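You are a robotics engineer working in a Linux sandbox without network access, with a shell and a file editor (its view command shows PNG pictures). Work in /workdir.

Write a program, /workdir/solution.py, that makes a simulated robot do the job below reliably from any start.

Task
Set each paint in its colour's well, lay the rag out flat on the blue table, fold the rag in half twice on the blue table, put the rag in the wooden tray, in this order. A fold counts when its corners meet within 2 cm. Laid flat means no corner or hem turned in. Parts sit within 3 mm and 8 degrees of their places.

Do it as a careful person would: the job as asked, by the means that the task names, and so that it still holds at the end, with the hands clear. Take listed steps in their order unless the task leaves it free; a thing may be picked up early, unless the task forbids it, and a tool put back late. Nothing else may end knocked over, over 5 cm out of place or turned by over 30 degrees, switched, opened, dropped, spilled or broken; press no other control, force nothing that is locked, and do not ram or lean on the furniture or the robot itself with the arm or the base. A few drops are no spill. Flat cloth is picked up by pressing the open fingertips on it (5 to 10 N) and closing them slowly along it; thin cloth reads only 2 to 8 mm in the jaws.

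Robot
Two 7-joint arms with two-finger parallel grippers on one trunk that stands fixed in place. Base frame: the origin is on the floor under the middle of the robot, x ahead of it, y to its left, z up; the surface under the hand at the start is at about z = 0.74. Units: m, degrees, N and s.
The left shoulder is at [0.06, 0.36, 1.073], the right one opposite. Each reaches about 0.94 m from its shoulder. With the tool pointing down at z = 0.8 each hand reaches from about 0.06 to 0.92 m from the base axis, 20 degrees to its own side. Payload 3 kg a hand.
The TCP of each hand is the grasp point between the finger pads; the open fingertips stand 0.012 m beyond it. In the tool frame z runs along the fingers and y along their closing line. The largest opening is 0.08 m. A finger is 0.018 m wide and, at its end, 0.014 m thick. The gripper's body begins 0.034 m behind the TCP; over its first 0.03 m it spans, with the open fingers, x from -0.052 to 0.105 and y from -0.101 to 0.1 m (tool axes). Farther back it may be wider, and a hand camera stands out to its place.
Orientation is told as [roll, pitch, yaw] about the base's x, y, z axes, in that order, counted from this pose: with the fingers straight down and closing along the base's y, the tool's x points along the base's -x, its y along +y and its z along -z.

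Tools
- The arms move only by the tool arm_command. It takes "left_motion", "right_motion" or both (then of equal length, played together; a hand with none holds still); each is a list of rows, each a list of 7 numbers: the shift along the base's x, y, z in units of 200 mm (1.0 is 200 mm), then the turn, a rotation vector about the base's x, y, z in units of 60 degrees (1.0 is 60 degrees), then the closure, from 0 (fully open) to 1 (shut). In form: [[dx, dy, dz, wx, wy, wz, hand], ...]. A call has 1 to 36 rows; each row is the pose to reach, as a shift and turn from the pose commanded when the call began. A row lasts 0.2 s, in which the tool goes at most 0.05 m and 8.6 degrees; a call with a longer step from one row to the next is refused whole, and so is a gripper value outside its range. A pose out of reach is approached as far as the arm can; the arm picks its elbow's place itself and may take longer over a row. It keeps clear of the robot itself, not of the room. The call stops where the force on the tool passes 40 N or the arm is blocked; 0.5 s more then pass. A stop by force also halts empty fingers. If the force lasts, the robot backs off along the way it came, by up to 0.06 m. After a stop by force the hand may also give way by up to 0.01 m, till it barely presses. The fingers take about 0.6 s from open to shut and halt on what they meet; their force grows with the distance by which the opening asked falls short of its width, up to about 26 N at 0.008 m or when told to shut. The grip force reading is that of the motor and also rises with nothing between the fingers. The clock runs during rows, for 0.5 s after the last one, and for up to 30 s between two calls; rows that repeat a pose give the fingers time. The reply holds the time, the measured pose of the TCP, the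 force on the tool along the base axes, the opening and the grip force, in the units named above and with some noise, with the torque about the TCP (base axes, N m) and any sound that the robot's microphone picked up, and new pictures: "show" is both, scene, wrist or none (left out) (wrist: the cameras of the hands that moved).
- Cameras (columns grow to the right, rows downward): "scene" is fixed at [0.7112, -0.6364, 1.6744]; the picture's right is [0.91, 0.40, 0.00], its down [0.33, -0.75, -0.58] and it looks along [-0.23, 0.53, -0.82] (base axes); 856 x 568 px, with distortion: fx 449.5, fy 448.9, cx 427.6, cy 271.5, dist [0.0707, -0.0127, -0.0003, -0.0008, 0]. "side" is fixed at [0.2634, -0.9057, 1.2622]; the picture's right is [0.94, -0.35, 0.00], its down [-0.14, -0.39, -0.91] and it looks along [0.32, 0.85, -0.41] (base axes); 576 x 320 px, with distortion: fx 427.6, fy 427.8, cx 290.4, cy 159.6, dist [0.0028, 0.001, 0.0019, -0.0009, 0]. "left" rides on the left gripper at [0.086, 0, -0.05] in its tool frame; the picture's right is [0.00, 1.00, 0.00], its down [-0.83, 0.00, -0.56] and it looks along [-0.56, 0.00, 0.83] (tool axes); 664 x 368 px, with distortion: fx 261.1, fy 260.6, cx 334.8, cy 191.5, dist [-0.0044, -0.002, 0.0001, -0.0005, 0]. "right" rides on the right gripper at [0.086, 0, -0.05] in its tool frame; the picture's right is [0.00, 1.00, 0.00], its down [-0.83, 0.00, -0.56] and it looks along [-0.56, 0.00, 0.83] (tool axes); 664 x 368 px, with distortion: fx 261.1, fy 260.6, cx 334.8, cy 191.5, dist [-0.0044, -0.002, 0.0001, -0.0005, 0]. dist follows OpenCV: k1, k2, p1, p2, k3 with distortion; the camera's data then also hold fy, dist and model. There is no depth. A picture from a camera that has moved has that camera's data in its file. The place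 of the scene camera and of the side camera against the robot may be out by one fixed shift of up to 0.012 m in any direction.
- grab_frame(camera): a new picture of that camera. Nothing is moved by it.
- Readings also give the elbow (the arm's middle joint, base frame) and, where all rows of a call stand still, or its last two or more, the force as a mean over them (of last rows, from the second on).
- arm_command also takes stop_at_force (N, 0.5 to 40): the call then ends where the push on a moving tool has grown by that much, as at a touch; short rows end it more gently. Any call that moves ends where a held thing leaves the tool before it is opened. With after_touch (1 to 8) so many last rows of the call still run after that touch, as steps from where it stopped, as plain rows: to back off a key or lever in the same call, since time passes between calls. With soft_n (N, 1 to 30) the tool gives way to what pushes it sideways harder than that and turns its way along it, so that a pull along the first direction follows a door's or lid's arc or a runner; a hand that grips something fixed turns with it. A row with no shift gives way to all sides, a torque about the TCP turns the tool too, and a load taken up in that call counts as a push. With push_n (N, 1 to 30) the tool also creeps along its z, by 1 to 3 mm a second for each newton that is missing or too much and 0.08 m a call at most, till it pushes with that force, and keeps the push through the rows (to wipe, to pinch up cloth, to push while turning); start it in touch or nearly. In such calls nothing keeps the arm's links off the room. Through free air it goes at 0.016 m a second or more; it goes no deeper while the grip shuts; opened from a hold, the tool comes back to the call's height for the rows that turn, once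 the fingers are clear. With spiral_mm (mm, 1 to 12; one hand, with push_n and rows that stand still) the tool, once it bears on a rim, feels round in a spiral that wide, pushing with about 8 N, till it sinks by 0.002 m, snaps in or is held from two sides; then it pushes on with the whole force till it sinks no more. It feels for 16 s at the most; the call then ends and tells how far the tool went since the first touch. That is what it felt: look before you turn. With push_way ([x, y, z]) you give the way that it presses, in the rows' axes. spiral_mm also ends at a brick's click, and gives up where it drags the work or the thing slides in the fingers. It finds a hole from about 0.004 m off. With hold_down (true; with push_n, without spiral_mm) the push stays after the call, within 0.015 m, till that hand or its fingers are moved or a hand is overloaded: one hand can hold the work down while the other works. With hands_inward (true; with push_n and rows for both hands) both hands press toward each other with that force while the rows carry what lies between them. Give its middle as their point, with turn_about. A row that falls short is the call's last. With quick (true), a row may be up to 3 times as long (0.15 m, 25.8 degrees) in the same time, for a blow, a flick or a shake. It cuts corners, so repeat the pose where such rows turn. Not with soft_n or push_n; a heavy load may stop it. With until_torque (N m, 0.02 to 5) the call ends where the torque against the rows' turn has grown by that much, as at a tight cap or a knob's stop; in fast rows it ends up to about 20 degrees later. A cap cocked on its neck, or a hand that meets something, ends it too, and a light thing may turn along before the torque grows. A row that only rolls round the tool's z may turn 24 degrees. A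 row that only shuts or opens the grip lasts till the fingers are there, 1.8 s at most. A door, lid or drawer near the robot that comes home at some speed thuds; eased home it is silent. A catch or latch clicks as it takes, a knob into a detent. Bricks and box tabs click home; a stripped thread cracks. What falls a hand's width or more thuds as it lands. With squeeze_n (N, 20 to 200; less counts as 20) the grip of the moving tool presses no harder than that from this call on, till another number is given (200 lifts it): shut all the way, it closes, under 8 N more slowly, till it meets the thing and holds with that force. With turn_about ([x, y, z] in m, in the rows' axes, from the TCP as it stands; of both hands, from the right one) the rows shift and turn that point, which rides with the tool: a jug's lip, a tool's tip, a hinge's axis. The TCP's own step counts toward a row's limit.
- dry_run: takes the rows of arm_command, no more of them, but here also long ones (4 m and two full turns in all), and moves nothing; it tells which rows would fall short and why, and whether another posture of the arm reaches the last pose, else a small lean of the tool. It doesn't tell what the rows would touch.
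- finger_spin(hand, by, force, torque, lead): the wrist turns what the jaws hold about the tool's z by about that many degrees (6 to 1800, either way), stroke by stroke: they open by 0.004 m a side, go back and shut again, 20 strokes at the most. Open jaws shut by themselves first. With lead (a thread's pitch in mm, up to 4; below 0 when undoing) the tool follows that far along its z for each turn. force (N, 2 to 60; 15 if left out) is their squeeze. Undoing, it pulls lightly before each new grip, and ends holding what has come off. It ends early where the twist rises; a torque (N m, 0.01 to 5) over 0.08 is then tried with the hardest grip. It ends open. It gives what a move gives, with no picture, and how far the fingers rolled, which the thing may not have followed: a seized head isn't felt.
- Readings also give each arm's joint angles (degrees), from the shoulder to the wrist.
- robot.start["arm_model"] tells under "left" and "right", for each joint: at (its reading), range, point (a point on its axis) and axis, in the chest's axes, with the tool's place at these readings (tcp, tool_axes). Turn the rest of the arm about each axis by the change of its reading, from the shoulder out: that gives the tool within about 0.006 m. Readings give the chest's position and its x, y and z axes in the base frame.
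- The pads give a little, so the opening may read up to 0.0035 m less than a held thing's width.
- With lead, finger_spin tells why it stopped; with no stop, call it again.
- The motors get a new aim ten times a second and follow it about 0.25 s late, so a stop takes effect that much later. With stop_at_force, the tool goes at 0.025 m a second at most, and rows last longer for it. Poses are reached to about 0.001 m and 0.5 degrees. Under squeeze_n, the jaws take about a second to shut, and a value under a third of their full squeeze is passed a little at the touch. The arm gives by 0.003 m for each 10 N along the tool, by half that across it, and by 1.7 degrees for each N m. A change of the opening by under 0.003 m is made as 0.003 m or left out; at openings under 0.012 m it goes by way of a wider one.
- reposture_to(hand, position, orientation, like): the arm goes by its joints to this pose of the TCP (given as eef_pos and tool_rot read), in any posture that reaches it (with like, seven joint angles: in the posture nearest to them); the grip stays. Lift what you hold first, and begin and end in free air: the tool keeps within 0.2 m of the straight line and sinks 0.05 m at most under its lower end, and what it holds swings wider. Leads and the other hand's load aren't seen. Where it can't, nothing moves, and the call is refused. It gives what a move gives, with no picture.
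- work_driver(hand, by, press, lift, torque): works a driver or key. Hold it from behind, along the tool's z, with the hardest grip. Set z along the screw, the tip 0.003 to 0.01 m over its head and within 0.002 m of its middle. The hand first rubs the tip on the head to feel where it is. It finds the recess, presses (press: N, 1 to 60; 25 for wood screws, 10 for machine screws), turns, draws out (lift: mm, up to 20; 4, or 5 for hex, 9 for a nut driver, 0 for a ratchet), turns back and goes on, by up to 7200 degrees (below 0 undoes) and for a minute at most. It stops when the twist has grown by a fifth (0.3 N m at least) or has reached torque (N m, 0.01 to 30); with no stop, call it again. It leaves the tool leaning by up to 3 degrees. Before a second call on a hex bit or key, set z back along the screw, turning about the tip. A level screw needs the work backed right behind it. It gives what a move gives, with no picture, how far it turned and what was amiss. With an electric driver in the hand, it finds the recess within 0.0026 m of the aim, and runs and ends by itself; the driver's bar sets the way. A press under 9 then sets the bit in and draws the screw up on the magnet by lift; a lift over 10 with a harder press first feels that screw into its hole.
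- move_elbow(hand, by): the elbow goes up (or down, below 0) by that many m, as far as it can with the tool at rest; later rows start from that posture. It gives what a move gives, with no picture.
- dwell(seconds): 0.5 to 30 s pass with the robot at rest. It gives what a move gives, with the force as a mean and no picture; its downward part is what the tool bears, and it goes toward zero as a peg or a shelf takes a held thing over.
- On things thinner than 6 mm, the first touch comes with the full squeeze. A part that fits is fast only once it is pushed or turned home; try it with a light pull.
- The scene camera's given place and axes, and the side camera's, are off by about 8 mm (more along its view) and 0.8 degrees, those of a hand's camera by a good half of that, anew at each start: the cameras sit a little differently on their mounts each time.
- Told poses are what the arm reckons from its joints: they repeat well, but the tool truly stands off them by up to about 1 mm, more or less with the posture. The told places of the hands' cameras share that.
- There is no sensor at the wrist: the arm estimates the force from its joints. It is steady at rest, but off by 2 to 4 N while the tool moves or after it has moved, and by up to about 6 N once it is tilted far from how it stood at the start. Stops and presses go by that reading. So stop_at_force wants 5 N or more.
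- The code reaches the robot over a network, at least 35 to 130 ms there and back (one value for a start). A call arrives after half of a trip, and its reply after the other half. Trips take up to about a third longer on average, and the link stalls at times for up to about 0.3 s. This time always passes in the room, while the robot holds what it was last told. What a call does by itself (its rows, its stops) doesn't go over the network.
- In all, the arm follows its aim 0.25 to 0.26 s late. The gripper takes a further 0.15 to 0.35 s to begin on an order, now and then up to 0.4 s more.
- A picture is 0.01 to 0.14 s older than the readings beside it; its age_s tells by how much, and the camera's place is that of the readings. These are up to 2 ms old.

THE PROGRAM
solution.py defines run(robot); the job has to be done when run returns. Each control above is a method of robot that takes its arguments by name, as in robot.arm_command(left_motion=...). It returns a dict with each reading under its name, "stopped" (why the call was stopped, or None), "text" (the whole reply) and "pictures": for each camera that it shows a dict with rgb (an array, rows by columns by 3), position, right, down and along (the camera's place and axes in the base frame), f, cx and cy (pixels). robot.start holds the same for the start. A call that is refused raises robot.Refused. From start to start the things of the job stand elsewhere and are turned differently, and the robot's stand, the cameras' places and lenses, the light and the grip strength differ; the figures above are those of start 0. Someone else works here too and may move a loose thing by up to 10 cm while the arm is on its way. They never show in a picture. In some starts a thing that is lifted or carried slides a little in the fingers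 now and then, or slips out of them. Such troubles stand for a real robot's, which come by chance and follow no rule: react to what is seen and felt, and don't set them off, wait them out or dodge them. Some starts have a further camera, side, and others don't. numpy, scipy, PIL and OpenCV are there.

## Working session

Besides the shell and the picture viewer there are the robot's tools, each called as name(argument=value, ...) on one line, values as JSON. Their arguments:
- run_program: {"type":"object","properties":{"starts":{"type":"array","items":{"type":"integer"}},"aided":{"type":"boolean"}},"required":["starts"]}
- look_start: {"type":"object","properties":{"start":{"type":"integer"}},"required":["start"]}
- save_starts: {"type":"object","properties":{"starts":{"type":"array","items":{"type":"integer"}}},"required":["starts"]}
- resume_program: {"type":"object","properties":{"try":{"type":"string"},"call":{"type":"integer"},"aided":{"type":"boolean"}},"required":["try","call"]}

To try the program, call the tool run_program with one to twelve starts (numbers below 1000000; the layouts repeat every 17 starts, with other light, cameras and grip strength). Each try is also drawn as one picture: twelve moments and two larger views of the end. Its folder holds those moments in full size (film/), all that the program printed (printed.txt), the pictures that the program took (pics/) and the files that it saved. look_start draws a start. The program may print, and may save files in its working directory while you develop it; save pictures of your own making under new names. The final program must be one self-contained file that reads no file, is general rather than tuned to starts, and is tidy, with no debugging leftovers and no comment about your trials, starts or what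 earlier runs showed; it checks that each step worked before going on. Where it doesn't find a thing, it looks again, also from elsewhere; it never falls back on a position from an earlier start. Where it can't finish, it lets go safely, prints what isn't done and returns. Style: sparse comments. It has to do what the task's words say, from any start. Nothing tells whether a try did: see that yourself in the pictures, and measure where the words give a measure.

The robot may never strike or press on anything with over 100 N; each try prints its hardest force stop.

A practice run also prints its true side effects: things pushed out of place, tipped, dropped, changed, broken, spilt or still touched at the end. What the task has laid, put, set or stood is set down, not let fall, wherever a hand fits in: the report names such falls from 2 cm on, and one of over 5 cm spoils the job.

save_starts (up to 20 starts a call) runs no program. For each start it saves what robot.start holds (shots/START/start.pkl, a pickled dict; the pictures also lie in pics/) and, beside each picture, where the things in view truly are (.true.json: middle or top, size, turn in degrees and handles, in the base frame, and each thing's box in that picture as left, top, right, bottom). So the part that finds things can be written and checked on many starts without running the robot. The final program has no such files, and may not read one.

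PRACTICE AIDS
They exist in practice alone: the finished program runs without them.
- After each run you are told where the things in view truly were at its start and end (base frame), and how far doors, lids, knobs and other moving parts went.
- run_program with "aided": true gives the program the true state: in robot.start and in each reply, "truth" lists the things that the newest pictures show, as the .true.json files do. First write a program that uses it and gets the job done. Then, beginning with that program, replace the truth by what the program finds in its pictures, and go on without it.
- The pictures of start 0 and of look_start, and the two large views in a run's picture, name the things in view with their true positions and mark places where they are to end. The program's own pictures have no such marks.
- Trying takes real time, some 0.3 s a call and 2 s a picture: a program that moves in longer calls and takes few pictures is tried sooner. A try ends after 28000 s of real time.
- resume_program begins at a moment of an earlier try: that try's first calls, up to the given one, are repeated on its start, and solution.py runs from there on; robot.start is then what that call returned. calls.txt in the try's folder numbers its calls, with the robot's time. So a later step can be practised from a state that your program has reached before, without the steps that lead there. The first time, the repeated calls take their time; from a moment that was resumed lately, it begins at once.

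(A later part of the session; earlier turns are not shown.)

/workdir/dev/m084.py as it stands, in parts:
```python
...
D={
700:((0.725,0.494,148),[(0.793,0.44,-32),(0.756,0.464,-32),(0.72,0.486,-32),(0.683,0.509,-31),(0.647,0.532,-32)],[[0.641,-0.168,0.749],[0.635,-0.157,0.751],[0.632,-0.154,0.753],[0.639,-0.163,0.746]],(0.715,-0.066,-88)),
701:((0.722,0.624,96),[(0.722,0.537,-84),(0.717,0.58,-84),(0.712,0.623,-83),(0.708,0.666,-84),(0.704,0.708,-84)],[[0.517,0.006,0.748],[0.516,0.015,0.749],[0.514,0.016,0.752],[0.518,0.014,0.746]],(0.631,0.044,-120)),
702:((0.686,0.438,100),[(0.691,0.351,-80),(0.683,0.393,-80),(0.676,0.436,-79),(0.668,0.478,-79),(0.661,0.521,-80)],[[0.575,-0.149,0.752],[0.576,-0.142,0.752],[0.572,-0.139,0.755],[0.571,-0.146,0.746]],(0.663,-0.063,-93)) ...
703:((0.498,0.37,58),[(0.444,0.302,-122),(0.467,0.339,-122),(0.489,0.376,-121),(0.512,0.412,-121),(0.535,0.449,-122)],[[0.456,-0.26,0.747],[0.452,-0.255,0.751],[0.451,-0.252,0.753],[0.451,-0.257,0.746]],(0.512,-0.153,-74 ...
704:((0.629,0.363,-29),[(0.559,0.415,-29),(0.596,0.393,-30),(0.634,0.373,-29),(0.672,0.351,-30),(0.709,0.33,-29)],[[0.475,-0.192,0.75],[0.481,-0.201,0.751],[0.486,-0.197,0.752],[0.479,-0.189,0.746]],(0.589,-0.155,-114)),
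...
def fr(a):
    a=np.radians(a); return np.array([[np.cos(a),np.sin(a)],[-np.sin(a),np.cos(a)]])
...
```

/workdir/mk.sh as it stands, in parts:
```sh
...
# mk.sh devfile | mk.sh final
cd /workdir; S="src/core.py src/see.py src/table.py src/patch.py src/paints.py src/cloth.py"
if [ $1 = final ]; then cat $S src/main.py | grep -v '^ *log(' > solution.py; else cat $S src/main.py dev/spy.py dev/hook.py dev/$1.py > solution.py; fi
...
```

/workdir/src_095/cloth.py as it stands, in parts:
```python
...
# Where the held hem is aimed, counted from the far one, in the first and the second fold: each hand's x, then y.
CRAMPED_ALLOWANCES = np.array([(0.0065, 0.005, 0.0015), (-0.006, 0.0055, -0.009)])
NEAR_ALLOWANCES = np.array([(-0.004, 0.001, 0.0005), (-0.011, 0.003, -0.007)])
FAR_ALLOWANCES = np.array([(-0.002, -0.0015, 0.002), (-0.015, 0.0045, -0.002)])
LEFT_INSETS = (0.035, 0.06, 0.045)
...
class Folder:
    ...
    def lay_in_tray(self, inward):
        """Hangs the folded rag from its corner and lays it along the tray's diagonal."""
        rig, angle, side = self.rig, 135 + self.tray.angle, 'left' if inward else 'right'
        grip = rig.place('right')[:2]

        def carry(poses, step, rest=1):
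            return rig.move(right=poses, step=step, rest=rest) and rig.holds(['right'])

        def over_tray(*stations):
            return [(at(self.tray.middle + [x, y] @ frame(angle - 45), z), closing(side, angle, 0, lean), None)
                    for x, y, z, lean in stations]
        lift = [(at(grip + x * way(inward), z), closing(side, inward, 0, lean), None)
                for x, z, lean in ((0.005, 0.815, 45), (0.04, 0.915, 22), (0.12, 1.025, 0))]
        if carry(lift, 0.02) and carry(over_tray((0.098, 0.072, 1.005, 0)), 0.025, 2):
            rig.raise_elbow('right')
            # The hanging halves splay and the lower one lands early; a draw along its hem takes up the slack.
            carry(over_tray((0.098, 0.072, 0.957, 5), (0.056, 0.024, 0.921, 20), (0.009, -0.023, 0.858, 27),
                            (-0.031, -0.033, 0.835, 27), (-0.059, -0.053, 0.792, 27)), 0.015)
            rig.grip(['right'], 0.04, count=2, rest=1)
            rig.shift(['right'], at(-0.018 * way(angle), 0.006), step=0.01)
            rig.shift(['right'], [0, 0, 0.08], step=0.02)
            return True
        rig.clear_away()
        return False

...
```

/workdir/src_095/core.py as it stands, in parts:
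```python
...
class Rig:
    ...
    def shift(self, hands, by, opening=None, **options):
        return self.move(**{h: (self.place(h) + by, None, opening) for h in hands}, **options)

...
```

View /workdir/dev/a.png

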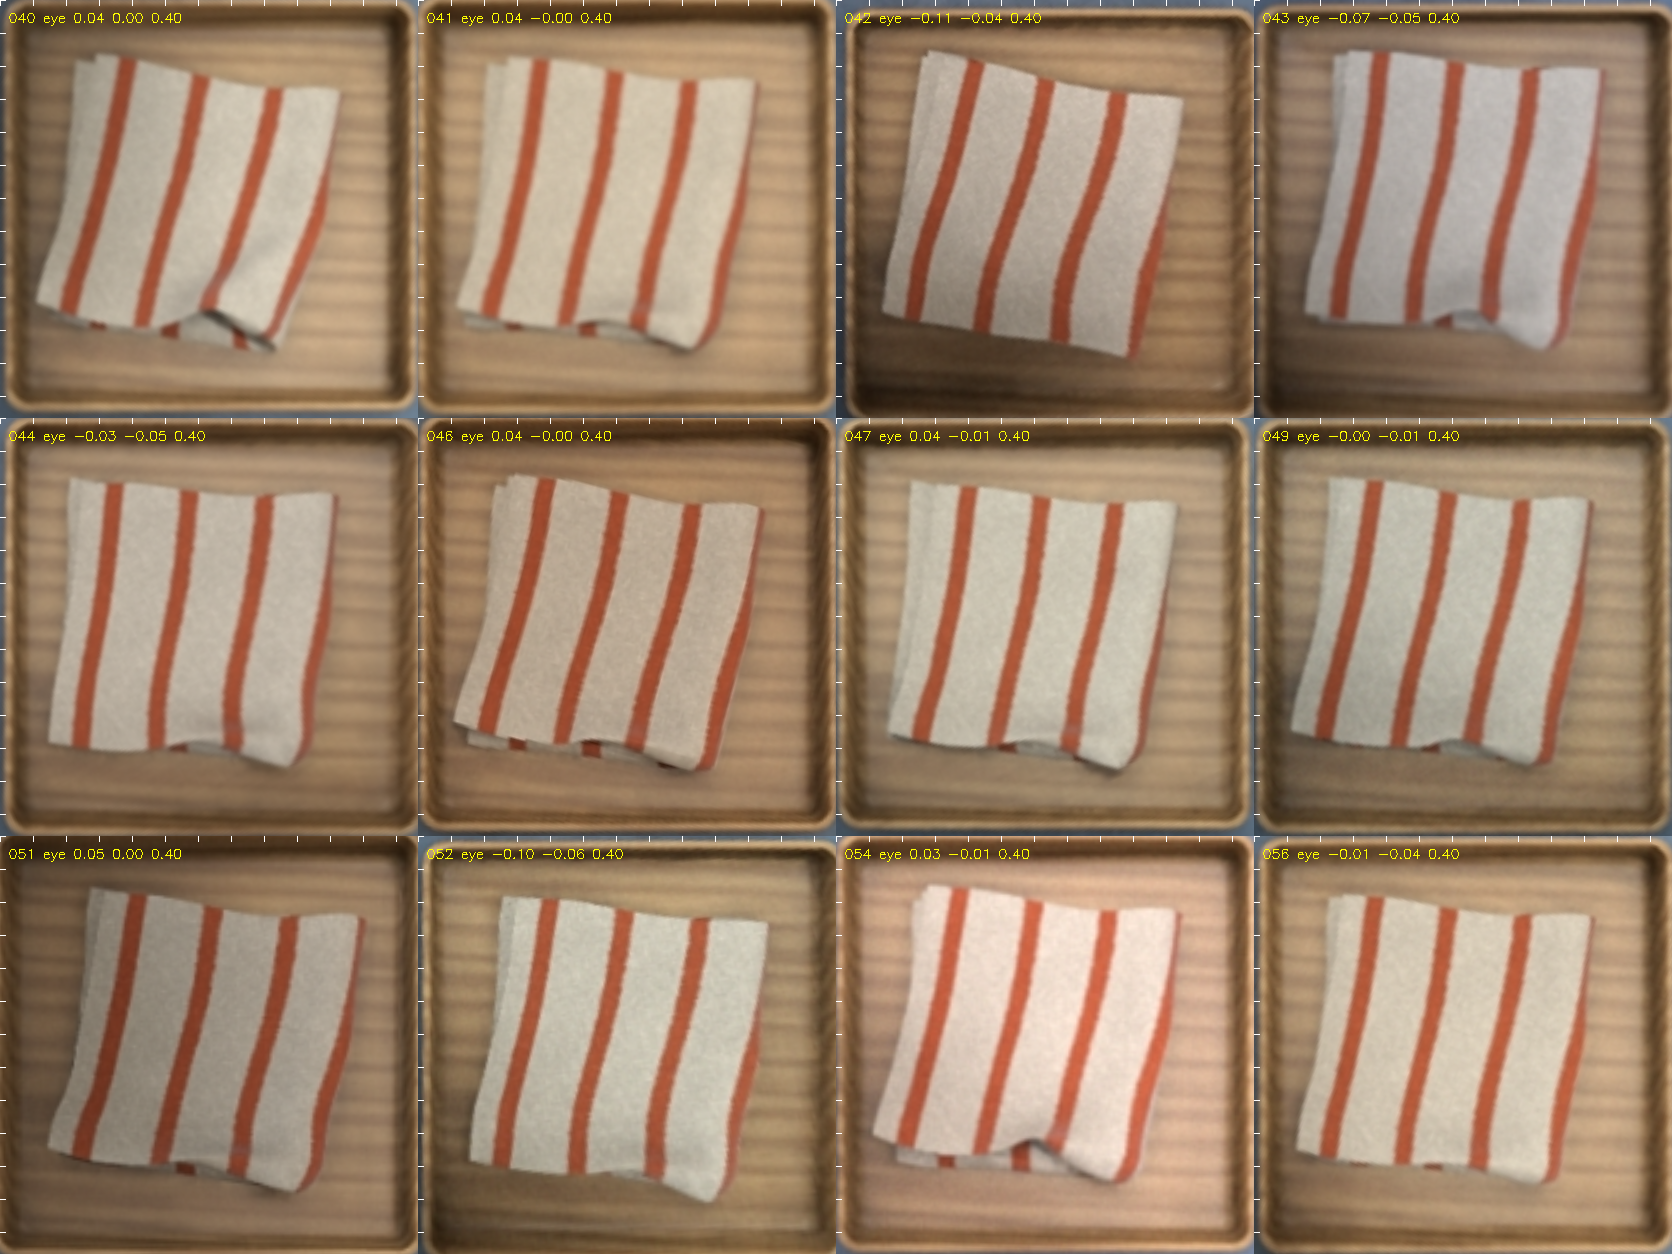

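View /workdir/dev/a_f2.png

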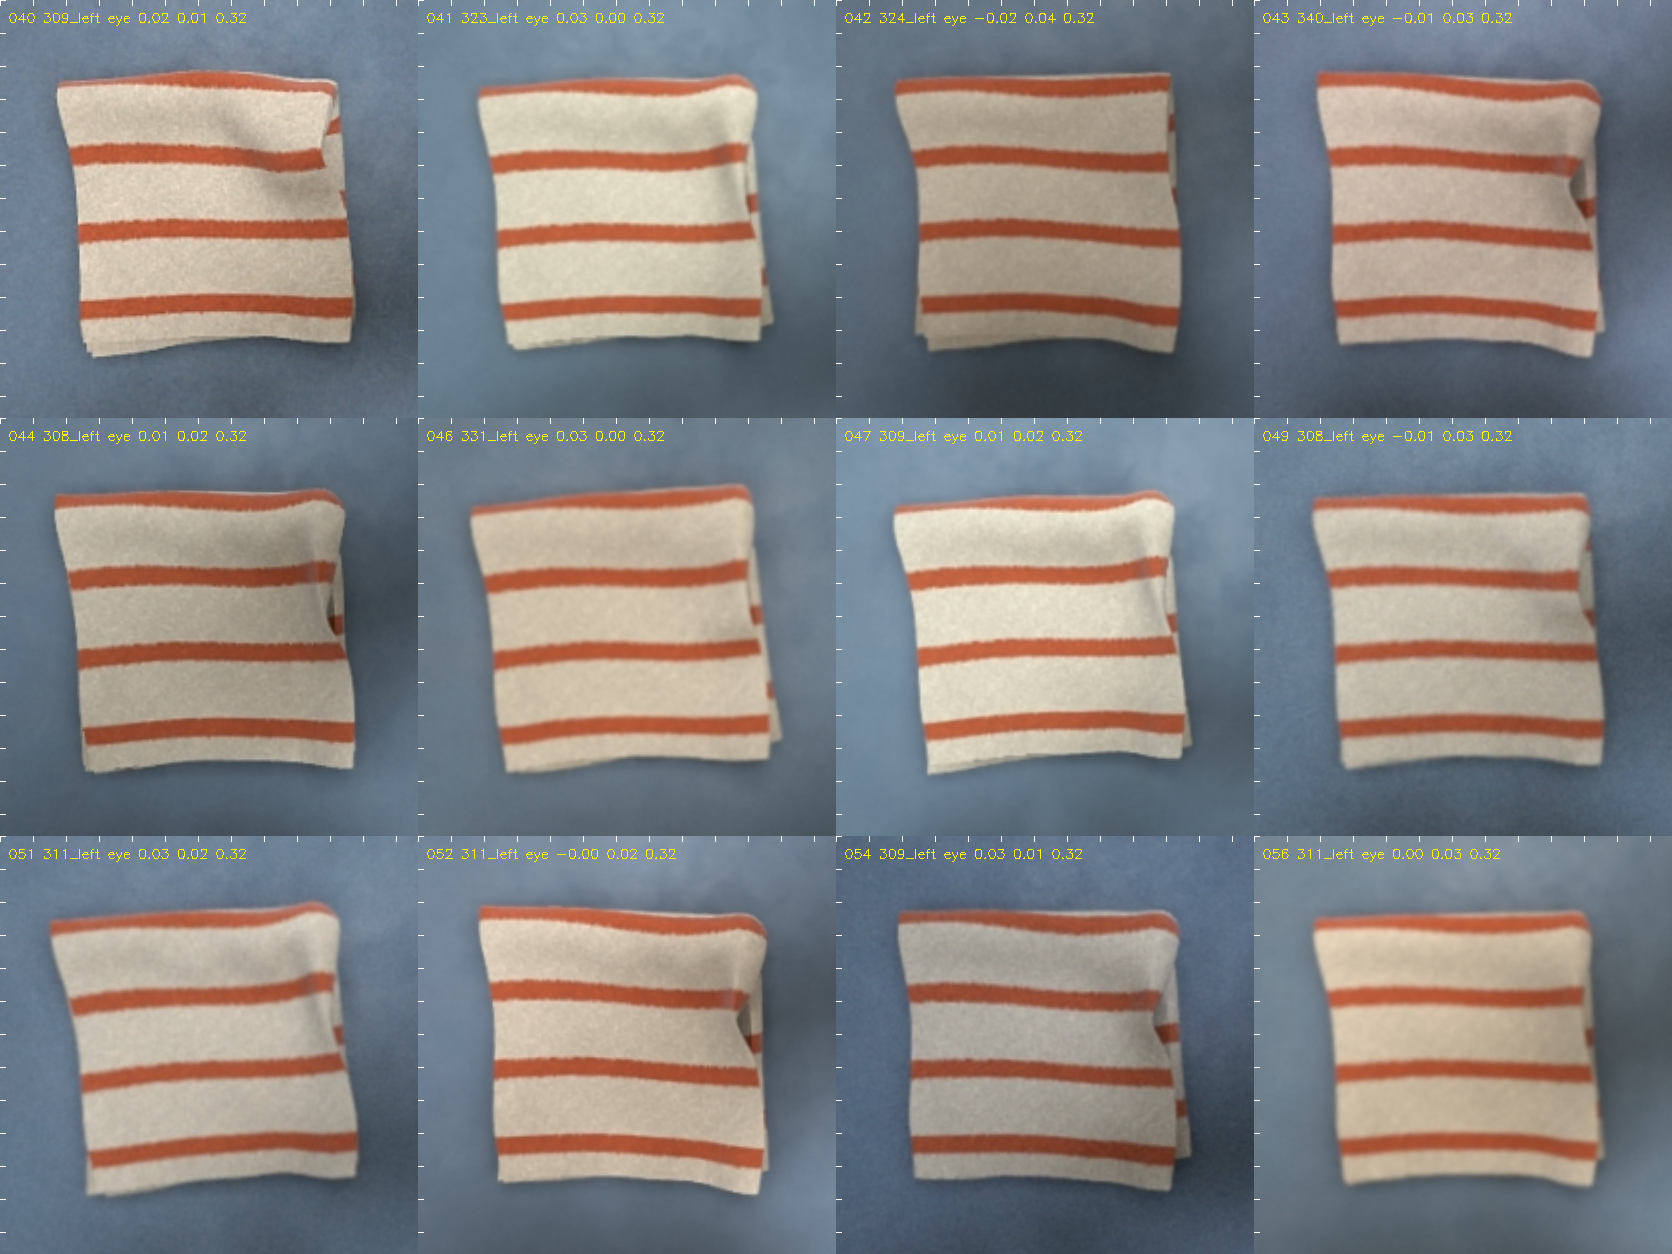

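```bash
cd /workdir/dev; cat > t5.py <<'E'
import numpy as np, itertools, io, contextlib
with contextlib.redirect_stdout(io.StringIO()):
    import m095, t4
from m084 import fr
from scipy.optimize import minimize
np.set_printoptions(precision=1,suppress=True,linewidth=200)
V=[]
for s,v in sorted(m095.D.items(),key=lambda k:t4.X0[k[0]%17]):
    c=np.array(v[2])*1000; r=c[:3]-c[3]; r[:,:2]=r[:,:2]@fr(v[3][2]+90).T; V.append(r); print(t4.X0[s%17],s,r.ravel().round(),round(t4.mx(r),1))
cost=lambda d:np.mean([t4.mx(v+t4.shift(d))**4 for v in V])**.25+0.02*d@d
d=minimize(cost,np.zeros(5),method='Powell').x
print(np.mean(V,0).ravel(),d,np.sort([t4.mx(v+t4.shift(d)) for v in V]))
E
python t5.py; cd ..; grep -n "STOP" -B4 -A4 runs/086_start703/log.txt | cut -c1-210 | grep -A8 -B8 "40 N" | head -30; cat dev/mont.py; ls runs/095_start2043/pics | grep png | head -42 | tr '\n' ' '
```

```text
0.255 2046 [-0. -4.  2. -5.  4.  4. -6.  9.  6.] 14.8
0.305 2041 [-1. -4.  5.  1.  4.  5. -3.  9.  7.] 13.2
0.355 2040 [-7. -2.  2. -5.  0.  3. -9. 10.  5.] 14.8
0.355 2047 [-3. -3.  4.  2. 10.  5. -0. 13.  7.] 16.9
0.355 2051 [-4. -3.  2.  5. -1.  4. -1.  6.  6.] 10.3
0.355 2054 [ -2.  -1.   2.  -7.   4.   4. -11.   8.   6.] 14.9
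0.405 2049 [-6. -1.  3. -3.  1.  5. -5.  8.  6.] 10.8
0.405 2056 [-4. -2.  4. -5.  2.  5. -6.  8.  7.] 11.7
0.455 2043 [-2. -4.  4. -3.  1.  4. -5.  5.  6.] 9.7
0.455 2044 [-4. -3.  3.  2.  0.  4. -0.  4.  6.] 9.1
0.455 2052 [-3. -2.  6. -0.  2.  6. -2.  7.  7.] 9.9
0.505 2042 [-6. -1.  4. -3. -5.  4. -2.  9.  6.] 14.0
[-3.4 -2.6  3.4 -1.7  2.   4.4 -4.2  8.   6.2] [-0.9  1.2  0.8  6.2  2.2] [ 6.6  6.7  7.   7.4  7.8  7.9  9.6  9.7  9.7 10.7 12.1 13.3]
292-    r [0.3218, -0.138, 0.7563] [13.7, 0.1, 90.1] F=[-0.8, -0.8, 6.2] gap=0.0 gf=31.2 q=[16, 19, 20, 156, 6, 17, -60]
293:    STOP stopped in row 1 (right hand): the force on the tool changed by as much as was asked; the commanded pose now lies on the row's line, as far along as the tool got
294-#115 t=203.4 (3s) 2 push_n=4 push_way=[0, 0, -1]
295-    l [0.3262, 0.1415, 0.7567] [-13.7, 0.2, -89.8] F=[-2.4, 1.4, -0.1] gap=0.0 gf=31.1 q=[22, 18, 15, 156, 11, 18, -65]
296-    r [0.3219, -0.1379, 0.7563] [13.8, 0.1, 90.0] F=[-1.3, 0.0, 5.5] gap=0.0 gf=30.5 q=[16, 19, 20, 156, 6, 17, -60]
297-#116 t=204.0 (2s) 6 push_n=4 push_way=[0, 0, -1]
298-    l [0.3264, 0.1413, 0.7576] [-13.4, 0.1, -89.8] F=[-1.9, -0.8, -1.7] gap=0.0 gf=0.2 q=[22, 18, 15, 156, 11, 18, -65]
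299-    r [0.3214, -0.1378, 0.7568] [13.8, 0.1, 90.0] F=[-1.0, 1.0, 0.9] gap=0.0 gf=30.7 q=[16, 19, 20, 156, 6, 17, -60]
300:    STOP stopped in row 1 (left hand): the force on the tool passed its limit at 40 N (the readings are from after the stop); the commanded pose is now the measured one
301-#117 t=205.9 (4s) 4 
302-    l [0.327, 0.1413, 0.8162] [-13.6, 0.1, -89.8] F=[-1.5, -1.7, -1.5] gap=0.0 gf=0.0 q=[20, 5, 17, 158, 14, 28, -65]
303-    r [0.3216, -0.138, 0.8164] [13.8, 0.0, 90.0] F=[0.2, 0.1, -0.3] gap=0.0 gf=31.1 q=[12, 5, 26, 159, 13, 28, -64]
304->> look from first_fold
--
325-    l [0.3263, 0.1432, 0.7746] [-14.2, -0.2, -90.0] F=[-2.7, -0.8, 0.0] gap=0.0 gf=30.3 q=[21, 14, 16, 157, 13, 21, -66]
326-    r [0.3223, -0.1369, 0.7755] [14.1, 0.0, 89.9] F=[-0.8, 0.5, -0.1] gap=0.0 gf=31.2 q=[15, 15, 21, 157, 8, 21, -62]
327-#127 t=221.8 (2s) 1 stop_at_force=6
import sys,pickle,cv2,numpy as np
# mont.py dir cols scale names...
d,cols,sc=sys.argv[1],int(sys.argv[2]),float(sys.argv[3])
ims=[]
for n in sys.argv[4:]:
    if n.endswith(('.png','.jpg')): im=cv2.imread(n if n.startswith('/') else f'{d}/{n}')
    else: im=pickle.load(open(f'{d}/p_{n}.pkl','rb'))['rgb'][...,::-1].copy()
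    im=cv2.resize(im,None,fx=sc,fy=sc,interpolation=cv2.INTER_AREA if sc<1 else cv2.INTER_CUBIC)
    cv2.putText(im,n[-24:],(3,12),0,.45,(0,255,255),1); ims.append(im)
H=max(i.shape[0] for i in ims);W=max(i.shape[1] for i in ims)
ims=[cv2.copyMakeBorder(i,0,H-i.shape[0],0,W-i.shape[1],0) for i in ims]
while len(ims)%cols: ims.append(ims[0]*0)
cv2.imwrite('/workdir/dev/a.png',np.vstack([np.hstack(ims[i:i+cols]) for i in range(0,len(ims),cols)]))
000_left.png 000_right.png 000_scene.png 000_side.png 003_left.png 006_left.png 008_left.png 011_left.png 013_left.png 016_left.png 018_left.png 021_left.png 030_left.png 037_left.png 040_left.png 042_left.png 051_left.png 060_left.png 063_left.png 065_left.png 075_left.png 077_left.png 079_left.png 082_left.png 095_left.png 097_left.png 100_left.png 108_left.png 113_left.png 116_left.png 118_left.png 126_left.png 132_left.png 134_left.png 136_left.png 144_left.png 150_left.png 152_left.png 155_left.png 158_right.png 160_right.png 162_right.png 
```

View /workdir/dev/s_flat.png

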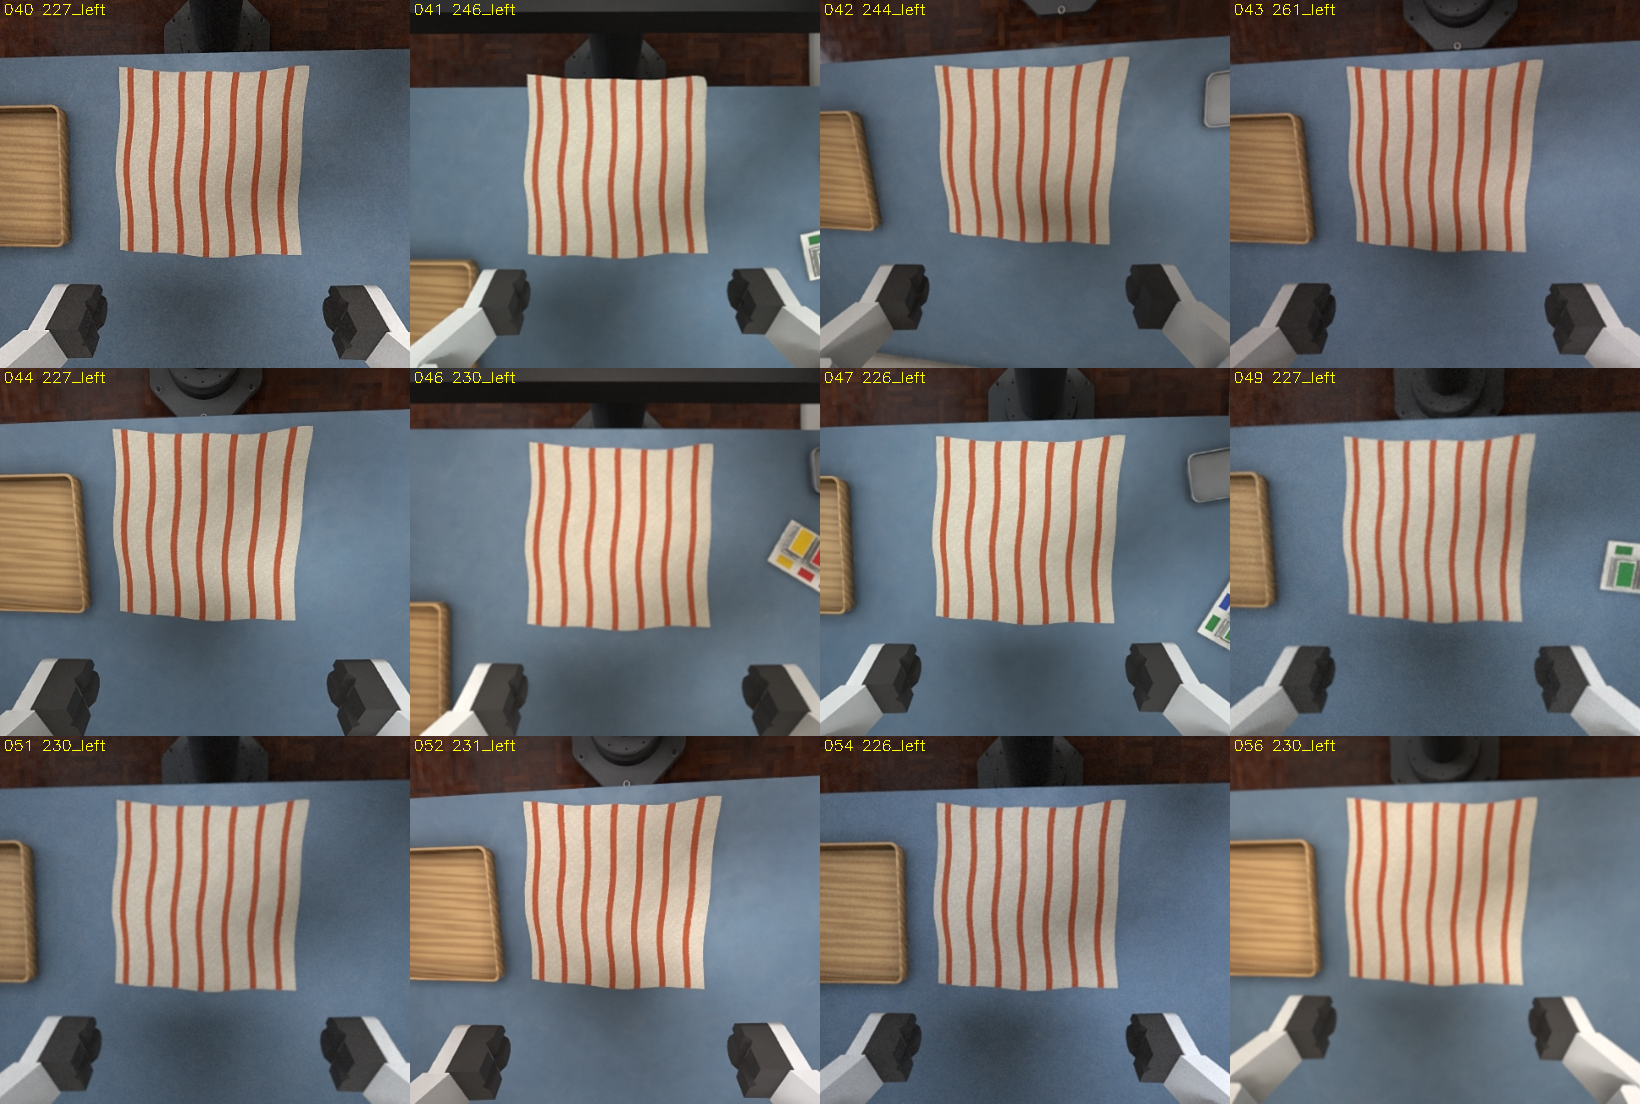

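```bash
cd /workdir; python - <<'E'
p='src/cloth.py'; s=open(p).read()
def rep(a,b):
    global s
    assert s.count(a)==1,a
    s=s.replace(a,b)
rep("(0.0065, 0.005, 0.0015), (-0.006, 0.0055, -0.009)","(0.0065, 0.005, 0.0015), (-0.006, 0.0095, -0.007)")
rep("(-0.004, 0.001, 0.0005), (-0.011, 0.003, -0.007)","(-0.004, 0.002, 0.001), (-0.011, 0.0085, -0.005)")
rep("(-0.002, -0.0015, 0.002), (-0.015, 0.0045, -0.002)","(-0.003, -0.0015, 0.0025), (-0.015, 0.008, -0.001)")
rep("over_tray((0.098, 0.072, 1.005, 0))","over_tray((0.098, 0.076, 1.005, 0))")
rep("""(0.098, 0.072, 0.957, 5), (0.056, 0.024, 0.921, 20), (0.009, -0.023, 0.858, 27),
                            (-0.031, -0.033, 0.835, 27), (-0.059, -0.053, 0.792, 27)""","""(0.098, 0.076, 0.957, 5), (0.056, 0.028, 0.921, 20), (0.009, -0.019, 0.858, 27),
                            (-0.031, -0.029, 0.835, 27), (-0.059, -0.049, 0.792, 27)""")
open(p,'w').write(s)
E
./mk.sh final; grep -n "log(\|open(" solution.py; cp solution.py final_096.py; diff final_095.py solution.py
```

```text
913,915c913,915
< CRAMPED_ALLOWANCES = np.array([(0.0065, 0.005, 0.0015), (-0.006, 0.0055, -0.009)])
< NEAR_ALLOWANCES = np.array([(-0.004, 0.001, 0.0005), (-0.011, 0.003, -0.007)])
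< FAR_ALLOWANCES = np.array([(-0.002, -0.0015, 0.002), (-0.015, 0.0045, -0.002)])
---
> CRAMPED_ALLOWANCES = np.array([(0.0065, 0.005, 0.0015), (-0.006, 0.0095, -0.007)])
> NEAR_ALLOWANCES = np.array([(-0.004, 0.002, 0.001), (-0.011, 0.0085, -0.005)])
> FAR_ALLOWANCES = np.array([(-0.003, -0.0015, 0.0025), (-0.015, 0.008, -0.001)])
1434c1434
<         if carry(lift, 0.02) and carry(over_tray((0.098, 0.072, 1.005, 0)), 0.025, 2):
---
>         if carry(lift, 0.02) and carry(over_tray((0.098, 0.076, 1.005, 0)), 0.025, 2):
1437,1438c1437,1438
<             carry(over_tray((0.098, 0.072, 0.957, 5), (0.056, 0.024, 0.921, 20), (0.009, -0.023, 0.858, 27),
<                             (-0.031, -0.033, 0.835, 27), (-0.059, -0.053, 0.792, 27)), 0.015)
---
>             carry(over_tray((0.098, 0.076, 0.957, 5), (0.056, 0.028, 0.921, 20), (0.009, -0.019, 0.858, 27),
>                             (-0.031, -0.029, 0.835, 27), (-0.059, -0.049, 0.792, 27)), 0.015)
```

run_program(starts=[3060,3061,3062,3065,3066,3067,3068,3070,3073,3075])

```text
start 3060: the program ran to its end; ended at 602 s after 313 calls; force stops 0; side effects: none; picture: runs/096_start3060/film.png
truly, at the start (base frame, m): enamel palette middle [0.623, 0.586, 0.745], turned 150.0 degrees; paint pan middle [0.438, 0.526, 0.751], turned -86.0 degrees; paint pan middle [0.444, 0.433, 0.751], turned -81.0 degrees; paint pan middle [0.431, 0.619, 0.751], turned -91.0 degrees; paint pan middle [0.434, 0.572, 0.751], turned -81.0 degrees; paint pan middle [0.441, 0.48, 0.751], turned -91.0 degrees; rag middle [0.567, 0.194, 0.751], its own corners [[0.426, 0.294, 0.741], [0.43, 0.12, 0.744], [0.711, 0.072, 0.741], [0.704, 0.285, 0.741]], 58% lying open; blue table top [0.695, 0.19, 0.74],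 turned 90.0 degrees; cloth tray top [0.554, -0.078, 0.745], turned -62.0 degrees; wooden tray middle [0.554, -0.078, 0.755], turned -62.0 degrees; grey paint tray middle [0.438, 0.526, 0.745], turned -86.0 degrees
truly, at the end (base frame, m): enamel palette middle [0.623, 0.586, 0.745], turned 150.0 degrees; paint pan middle [0.692, 0.535, 0.752], turned -30.0 degrees; paint pan middle [0.655, 0.556, 0.752], turned -30.0 degrees; paint pan middle [0.617, 0.578, 0.752], turned -30.0 degrees; paint pan middle [0.58, 0.599, 0.752], turned -31.0 degrees; paint pan middle [0.543, 0.62, 0.752], turned -29.0 degrees; rag middle [0.559, -0.076, 0.75], its own corners [[0.511, -0.175, 0.748], [0.512, -0.171, 0.75], [0.507, -0.17, 0.752], [0.509, -0.172, 0.746]], 27% lying open; blue table top [0.695, 0.19, 0.74], turned 90.0 degrees; cloth tray top [0.556, -0.079, 0.745], turned -63.0 degrees; grey paint tray middle [0.438, 0.526, 0.745], turned -86.0 degrees; wooden tray middle [0.556, -0.079, 0.755], turned -63.0 degrees
Done

start 3061: the program ran to its end; ended at 590 s after 321 calls; force stops 0; side effects: none; picture: runs/096_start3061/film.png
truly, at the start (base frame, m): enamel palette middle [0.578, 0.441, 0.745], turned -78.0 degrees; paint pan middle [0.404, 0.49, 0.751], turned -69.0 degrees; paint pan middle [0.437, 0.404, 0.751], turned -64.0 degrees; paint pan middle [0.371, 0.577, 0.751], turned -74.0 degrees; paint pan middle [0.387, 0.534, 0.751], turned -64.0 degrees; paint pan middle [0.421, 0.447, 0.751], turned -74.0 degrees; rag middle [0.517, 0.194, 0.751], its own corners [[0.376, 0.294, 0.741], [0.38, 0.12, 0.744], [0.659, 0.072, 0.741], [0.654, 0.285, 0.741]], 57% lying open; blue table top [0.645, 0.19, 0.74], turned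 90.0 degrees; cloth tray top [0.501, -0.035, 0.745], turned -96.0 degrees; wooden tray middle [0.501, -0.035, 0.755], turned -96.0 degrees; grey paint tray middle [0.404, 0.49, 0.745], turned -69.0 degrees
truly, at the end (base frame, m): enamel palette middle [0.578, 0.442, 0.745], turned -77.0 degrees; paint pan middle [0.568, 0.528, 0.752], turned -77.0 degrees; paint pan middle [0.578, 0.486, 0.752], turned -78.0 degrees; paint pan middle [0.587, 0.444, 0.752], turned -77.0 degrees; paint pan middle [0.597, 0.402, 0.752], turned -77.0 degrees; paint pan middle [0.606, 0.36, 0.752], turned -77.0 degrees; rag middle [0.493, -0.038, 0.75], its own corners [[0.402, -0.1, 0.749], [0.404, -0.1, 0.751], [0.403, -0.095, 0.752], [0.402, -0.095, 0.746]], 27% lying open; blue table top [0.645, 0.19, 0.74], turned 90.0 degrees; cloth tray top [0.499, -0.037, 0.745], turned -96.0 degrees; grey paint tray middle [0.404, 0.49, 0.745], turned -69.0 degrees
Done

start 3062: the program ran to its end; ended at 578 s after 314 calls; force stops 0; side effects: none; picture: runs/096_start3062/film.png
truly, at the start (base frame, m): enamel palette middle [0.778, 0.439, 0.745], turned 165.0 degrees; paint pan middle [0.573, 0.366, 0.751], turned -85.0 degrees; paint pan middle [0.582, 0.273, 0.751], turned -80.0 degrees; paint pan middle [0.564, 0.458, 0.751], turned -90.0 degrees; paint pan middle [0.569, 0.412, 0.751], turned -80.0 degrees; paint pan middle [0.577, 0.32, 0.751], turned -90.0 degrees; rag middle [0.717, 0.095, 0.752], its own corners [[0.575, 0.195, 0.741], [0.58, 0.019, 0.744], [0.859, -0.027, 0.741], [0.854, 0.186, 0.741]], 57% lying open; blue table top [0.845, 0.09, 0.74], turned 90.0 degrees; cloth tray top [0.777, -0.135, 0.745], turned -116.0 degrees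; grey paint tray middle [0.573, 0.366, 0.745], turned -85.0 degrees; wooden tray middle [0.777, -0.135, 0.755], turned -116.0 degrees
truly, at the end (base frame, m): enamel palette middle [0.778, 0.439, 0.745], turned 165.0 degrees; paint pan middle [0.858, 0.407, 0.752], turned -15.0 degrees; paint pan middle [0.816, 0.418, 0.752], turned -15.0 degrees; paint pan middle [0.775, 0.43, 0.752], turned -15.0 degrees; paint pan middle [0.733, 0.44, 0.752], turned -15.0 degrees; paint pan middle [0.692, 0.452, 0.752], turned -15.0 degrees; rag middle [0.776, -0.135, 0.75], its own corners [[0.666, -0.152, 0.75], [0.668, -0.159, 0.751], [0.671, -0.151, 0.752], [0.673, -0.154, 0.746]], 27% lying open; blue table top [0.845, 0.09, 0.74], turned 90.0 degrees; cloth tray top [0.781, -0.133, 0.745], turned -115.0 degrees; grey paint tray middle [0.573, 0.366, 0.745], turned -85.0 degrees
Done

start 3065: the program ran to its end; ended at 610 s after 318 calls; force stops 0; side effects: none; picture: runs/096_start3065/film.png
truly, at the start (base frame, m): enamel palette middle [0.686, 0.438, 0.745], turned 100.0 degrees; paint pan middle [0.531, 0.524, 0.751], turned -98.0 degrees; paint pan middle [0.519, 0.432, 0.751], turned -93.0 degrees; paint pan middle [0.544, 0.616, 0.751], turned -103.0 degrees; paint pan middle [0.537, 0.57, 0.751], turned -93.0 degrees; paint pan middle [0.525, 0.478, 0.751], turned -103.0 degrees; rag middle [0.667, 0.194, 0.75], its own corners [[0.526, 0.294, 0.741], [0.529, 0.12, 0.744], [0.814, 0.073, 0.741], [0.804, 0.285, 0.741]], 59% lying open; blue table top [0.795, 0.19, 0.74], turned 90.0 degrees; cloth tray top [0.665, -0.063, 0.745], turned -94.0 degrees; wooden tray middle [0.665, -0.063, 0.755], turned -94.0 degrees; grey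 paint tray middle [0.531, 0.524, 0.745], turned -98.0 degrees
truly, at the end (base frame, m): enamel palette middle [0.686, 0.436, 0.745], turned 100.0 degrees; paint pan middle [0.691, 0.349, 0.752], turned -80.0 degrees; paint pan middle [0.683, 0.392, 0.752], turned -80.0 degrees; paint pan middle [0.676, 0.435, 0.752], turned -80.0 degrees; paint pan middle [0.669, 0.477, 0.752], turned -80.0 degrees; paint pan middle [0.662, 0.519, 0.752], turned -81.0 degrees; rag middle [0.661, -0.068, 0.75], its own corners [[0.571, -0.134, 0.749], [0.578, -0.132, 0.75], [0.574, -0.128, 0.753], [0.573, -0.13, 0.746]], 26% lying open; blue table top [0.795, 0.19, 0.74], turned 90.0 degrees; cloth tray top [0.666, -0.064, 0.745], turned -93.0 degrees; grey paint tray middle [0.531, 0.524, 0.745], turned -98.0 degrees
Done

start 3066: the program ran to its end; ended at 574 s after 339 calls; force stops 0; side effects: none; picture: runs/096_start3066/film.png
truly, at the start (base frame, m): enamel palette middle [0.499, 0.372, 0.745], turned 59.0 degrees; paint pan middle [0.314, 0.455, 0.751], turned -86.0 degrees; paint pan middle [0.32, 0.362, 0.751], turned -81.0 degrees; paint pan middle [0.307, 0.548, 0.751], turned -91.0 degrees; paint pan middle [0.31, 0.501, 0.751], turned -81.0 degrees; paint pan middle [0.317, 0.409, 0.751], turned -91.0 degrees; rag middle [0.467, 0.144, 0.75], its own corners [[0.325, 0.244, 0.741], [0.329, 0.07, 0.744], [0.614, 0.023, 0.741], [0.604, 0.236, 0.741]], 59% lying open; blue table top [0.595, 0.14, 0.74], turned 90.0 degrees; cloth tray top [0.512, -0.154, 0.745], turned -74.0 degrees; wooden tray middle [0.512, -0.154, 0.755], turned -74.0 degrees; grey paint tray middle [0.314, 0.455, 0.745], turned -86.0 degrees
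truly, at the end (base frame, m): enamel palette middle [0.498, 0.372, 0.745], turned 59.0 degrees; paint pan middle [0.445, 0.303, 0.752], turned -121.0 degrees; paint pan middle [0.468, 0.34, 0.752], turned -121.0 degrees; paint pan middle [0.489, 0.377, 0.752], turned -121.0 degrees; paint pan middle [0.511, 0.414, 0.752], turned -121.0 degrees; paint pan middle [0.534, 0.451, 0.752], turned -121.0 degrees; rag middle [0.511, -0.152, 0.752], its own corners [[0.442, -0.24, 0.748], [0.446, -0.241, 0.749], [0.444, -0.231, 0.752], [0.445, -0.231, 0.746]], 26% lying open; blue table top [0.595, 0.14, 0.74], turned 90.0 degrees; cloth tray top [0.511, -0.153, 0.745], turned -75.0 degrees; grey paint tray middle [0.314, 0.455, 0.745], turned -86.0 degrees; wooden tray middle [0.511, -0.153, 0.755], turned -75.0 degrees
Done

start 3067: the program ran to its end; ended at 578 s after 312 calls; force stops 0; side effects: none; picture: runs/096_start3067/film.png
truly, at the start (base frame, m): enamel palette middle [0.63, 0.363, 0.745], turned -29.0 degrees; paint pan middle [0.429, 0.368, 0.751], turned -81.0 degrees; paint pan middle [0.444, 0.276, 0.751], turned -76.0 degrees; paint pan middle [0.414, 0.459, 0.751], turned -86.0 degrees; paint pan middle [0.422, 0.413, 0.751], turned -76.0 degrees; paint pan middle [0.437, 0.322, 0.751], turned -86.0 degrees; rag middle [0.567, 0.094, 0.751], its own corners [[0.426, 0.194, 0.741], [0.43, 0.019, 0.744], [0.714, -0.027, 0.741], [0.704, 0.186, 0.741]], 58% lying open; blue table top [0.695, 0.09, 0.74], turned 90.0 degrees; cloth tray top [0.587, -0.158, 0.745], turned -114.0 degrees; grey paint tray middle [0.429, 0.368, 0.745], turned -81.0 degrees; wooden tray middle [0.587, -0.158, 0.755], turned -114.0 degrees
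truly, at the end (base frame, m): enamel palette middle [0.63, 0.363, 0.745], turned -30.0 degrees; paint pan middle [0.56, 0.415, 0.752], turned -29.0 degrees; paint pan middle [0.598, 0.393, 0.752], turned -29.0 degrees; paint pan middle [0.635, 0.372, 0.752], turned -30.0 degrees; paint pan middle [0.672, 0.351, 0.752], turned -29.0 degrees; paint pan middle [0.709, 0.33, 0.752], turned -29.0 degrees; rag middle [0.583, -0.156, 0.752], its own corners [[0.475, -0.178, 0.749], [0.478, -0.182, 0.75], [0.479, -0.177, 0.752], [0.482, -0.181, 0.746]], 27% lying open; blue table top [0.695, 0.09, 0.74], turned 90.0 degrees; cloth tray top [0.588, -0.153, 0.745], turned -114.0 degrees; grey paint tray middle [0.429, 0.368, 0.745], turned -81.0 degrees; wooden tray middle [0.588, -0.153, 0.755], turned -114.0 degrees
Done

start 3068: the program ran to its end; ended at 578 s after 324 calls; force stops 0; side effects: none; picture: runs/096_start3068/film.png
truly, at the start (base frame, m): enamel palette middle [0.585, 0.395, 0.745], turned -96.0 degrees; paint pan middle [0.461, 0.417, 0.751], turned -96.0 degrees; paint pan middle [0.45, 0.324, 0.751], turned -91.0 degrees; paint pan middle [0.471, 0.509, 0.751], turned -101.0 degrees; paint pan middle [0.466, 0.463, 0.751], turned -91.0 degrees; paint pan middle [0.456, 0.37, 0.751], turned -101.0 degrees; rag middle [0.567, 0.145, 0.752], its own corners [[0.426, 0.244, 0.741], [0.43, 0.07, 0.744], [0.705, 0.035, 0.769], [0.703, 0.236, 0.741]], 55% lying open; blue table top [0.695, 0.14, 0.74], turned 90.0 degrees; cloth tray top [0.582, -0.078, 0.745], turned -81.0 degrees; wooden tray middle [0.582, -0.078, 0.755], turned -81.0 degrees; grey paint tray middle [0.461, 0.417, 0.745], turned -96.0 degrees
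truly, at the end (base frame, m): enamel palette middle [0.584, 0.395, 0.745], turned -96.0 degrees; paint pan middle [0.603, 0.479, 0.752], turned -96.0 degrees; paint pan middle [0.599, 0.436, 0.752], turned -96.0 degrees; paint pan middle [0.594, 0.394, 0.752], turned -96.0 degrees; paint pan middle [0.59, 0.351, 0.752], turned -96.0 degrees; paint pan middle [0.585, 0.309, 0.752], turned -96.0 degrees; rag middle [0.581, -0.075, 0.752], its own corners [[0.504, -0.153, 0.748], [0.505, -0.155, 0.75], [0.503, -0.15, 0.752], [0.507, -0.146, 0.746]], 27% lying open; blue table top [0.695, 0.14, 0.74], turned 90.0 degrees; cloth tray top [0.581, -0.079, 0.745], turned -81.0 degrees; grey paint tray middle [0.461, 0.417, 0.745], turned -96.0 degrees; wooden tray middle [0.581, -0.079, 0.755], turned -81.0 degrees
Done

start 3070: the program ran to its end; ended at 577 s after 311 calls; force stops 0; side effects: none; picture: runs/096_start3070/film.png
truly, at the start (base frame, m): enamel palette middle [0.577, 0.557, 0.745], turned 84.0 degrees; paint pan middle [0.419, 0.531, 0.751], turned -83.0 degrees; paint pan middle [0.43, 0.439, 0.751], turned -78.0 degrees; paint pan middle [0.408, 0.623, 0.751], turned -88.0 degrees; paint pan middle [0.414, 0.577, 0.751], turned -78.0 degrees; paint pan middle [0.425, 0.485, 0.751], turned -88.0 degrees; rag middle [0.567, 0.244, 0.75], its own corners [[0.426, 0.344, 0.741], [0.429, 0.17, 0.744], [0.714, 0.123, 0.741], [0.704, 0.335, 0.741]], 59% lying open; blue table top [0.695, 0.24, 0.74], turned 90.0 degrees; cloth tray top [0.636, -0.047, 0.745], turned -86.0 degrees; grey paint tray middle [0.419, 0.531, 0.745], turned -83.0 degrees; wooden tray middle [0.636, -0.047, 0.755], turned -86.0 degrees
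truly, at the end (base frame, m): enamel palette middle [0.577, 0.557, 0.745], turned 84.0 degrees; paint pan middle [0.559, 0.472, 0.752], turned -96.0 degrees; paint pan middle [0.563, 0.515, 0.752], turned -96.0 degrees; paint pan middle [0.567, 0.558, 0.752], turned -96.0 degrees; paint pan middle [0.572, 0.6, 0.752], turned -96.0 degrees; paint pan middle [0.576, 0.643, 0.752], turned -96.0 degrees; rag middle [0.638, -0.051, 0.751], its own corners [[0.557, -0.123, 0.748], [0.555, -0.126, 0.75], [0.554, -0.12, 0.752], [0.562, -0.119, 0.746]], 27% lying open; blue table top [0.695, 0.24, 0.74], turned 90.0 degrees; cloth tray top [0.638, -0.044, 0.745], turned -86.0 degrees; grey paint tray middle [0.419, 0.531, 0.745], turned -83.0 degrees
Done

start 3073: the program ran to its end; ended at 578 s after 314 calls; force stops 0; side effects: none; picture: runs/096_start3073/film.png
truly, at the start (base frame, m): enamel palette middle [0.621, 0.31, 0.745], turned 88.0 degrees; paint pan middle [0.469, 0.42, 0.751], turned -76.0 degrees; paint pan middle [0.491, 0.33, 0.751], turned -71.0 degrees; paint pan middle [0.448, 0.511, 0.751], turned -81.0 degrees; paint pan middle [0.458, 0.466, 0.751], turned -71.0 degrees; paint pan middle [0.48, 0.375, 0.751], turned -81.0 degrees; rag middle [0.567, 0.094, 0.75], its own corners [[0.426, 0.194, 0.741], [0.429, 0.02, 0.744], [0.714, -0.027, 0.741], [0.704, 0.185, 0.741]], 59% lying open; blue table top [0.695, 0.09, 0.74], turned 90.0 degrees; cloth tray top [0.642, -0.185, 0.745], turned -96.0 degrees; wooden tray middle [0.642, -0.185, 0.755], turned -96.0 degrees; grey paint tray middle [0.469, 0.42, 0.745], turned -76.0 degrees
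truly, at the end (base frame, m): enamel palette middle [0.62, 0.31, 0.745], turned 88.0 degrees; paint pan middle [0.608, 0.224, 0.752], turned -91.0 degrees; paint pan middle [0.609, 0.267, 0.752], turned -91.0 degrees; paint pan middle [0.61, 0.309, 0.752], turned -92.0 degrees; paint pan middle [0.611, 0.353, 0.752], turned -92.0 degrees; paint pan middle [0.613, 0.395, 0.752], turned -91.0 degrees; rag middle [0.633, -0.176, 0.75], its own corners [[0.538, -0.233, 0.75], [0.542, -0.235, 0.75], [0.541, -0.23, 0.752], [0.542, -0.231, 0.746]], 27% lying open; blue table top [0.695, 0.09, 0.74], turned 90.0 degrees; cloth tray top [0.638, -0.178, 0.745], turned -96.0 degrees; grey paint tray middle [0.469, 0.42, 0.745], turned -76.0 degrees; wooden tray middle [0.638, -0.178, 0.755], turned -96.0 degrees
Done

start 3075: the program ran to its end; ended at 563 s after 311 calls; force stops 0; side effects: none; picture: runs/096_start3075/film.png
truly, at the start (base frame, m): enamel palette middle [0.669, 0.414, 0.745], turned 155.0 degrees; paint pan middle [0.461, 0.435, 0.751], turned -89.0 degrees; paint pan middle [0.462, 0.342, 0.751], turned -84.0 degrees; paint pan middle [0.459, 0.527, 0.751], turned -94.0 degrees; paint pan middle [0.46, 0.481, 0.751], turned -84.0 degrees; paint pan middle [0.461, 0.388, 0.751], turned -94.0 degrees; rag middle [0.617, 0.145, 0.752], its own corners [[0.476, 0.244, 0.741], [0.479, 0.07, 0.744], [0.754, 0.023, 0.741], [0.753, 0.237, 0.741]], 57% lying open; blue table top [0.745, 0.14, 0.74], turned 90.0 degrees; cloth tray top [0.635, -0.104, 0.745], turned -63.0 degrees; wooden tray middle [0.635, -0.104, 0.755], turned -63.0 degrees; grey paint tray middle [0.461, 0.435, 0.745], turned -89.0 degrees
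truly, at the end (base frame, m): enamel palette middle [0.669, 0.414, 0.745], turned 155.0 degrees; paint pan middle [0.743, 0.368, 0.752], turned -25.0 degrees; paint pan middle [0.704, 0.387, 0.752], turned -25.0 degrees; paint pan middle [0.665, 0.405, 0.752], turned -25.0 degrees; paint pan middle [0.626, 0.423, 0.752], turned -25.0 degrees; paint pan middle [0.587, 0.442, 0.752], turned -25.0 degrees; rag middle [0.626, -0.103, 0.751], its own corners [[0.581, -0.204, 0.75], [0.589, -0.203, 0.75], [0.584, -0.201, 0.752], [0.585, -0.201, 0.746]], 27% lying open; blue table top [0.745, 0.14, 0.74], turned 90.0 degrees; cloth tray top [0.633, -0.097, 0.745], turned -63.0 degrees; grey paint tray middle [0.461, 0.435, 0.745], turned -89.0 degrees; wooden tray middle [0.633, -0.097, 0.755], turned -63.0 degrees
Done
```

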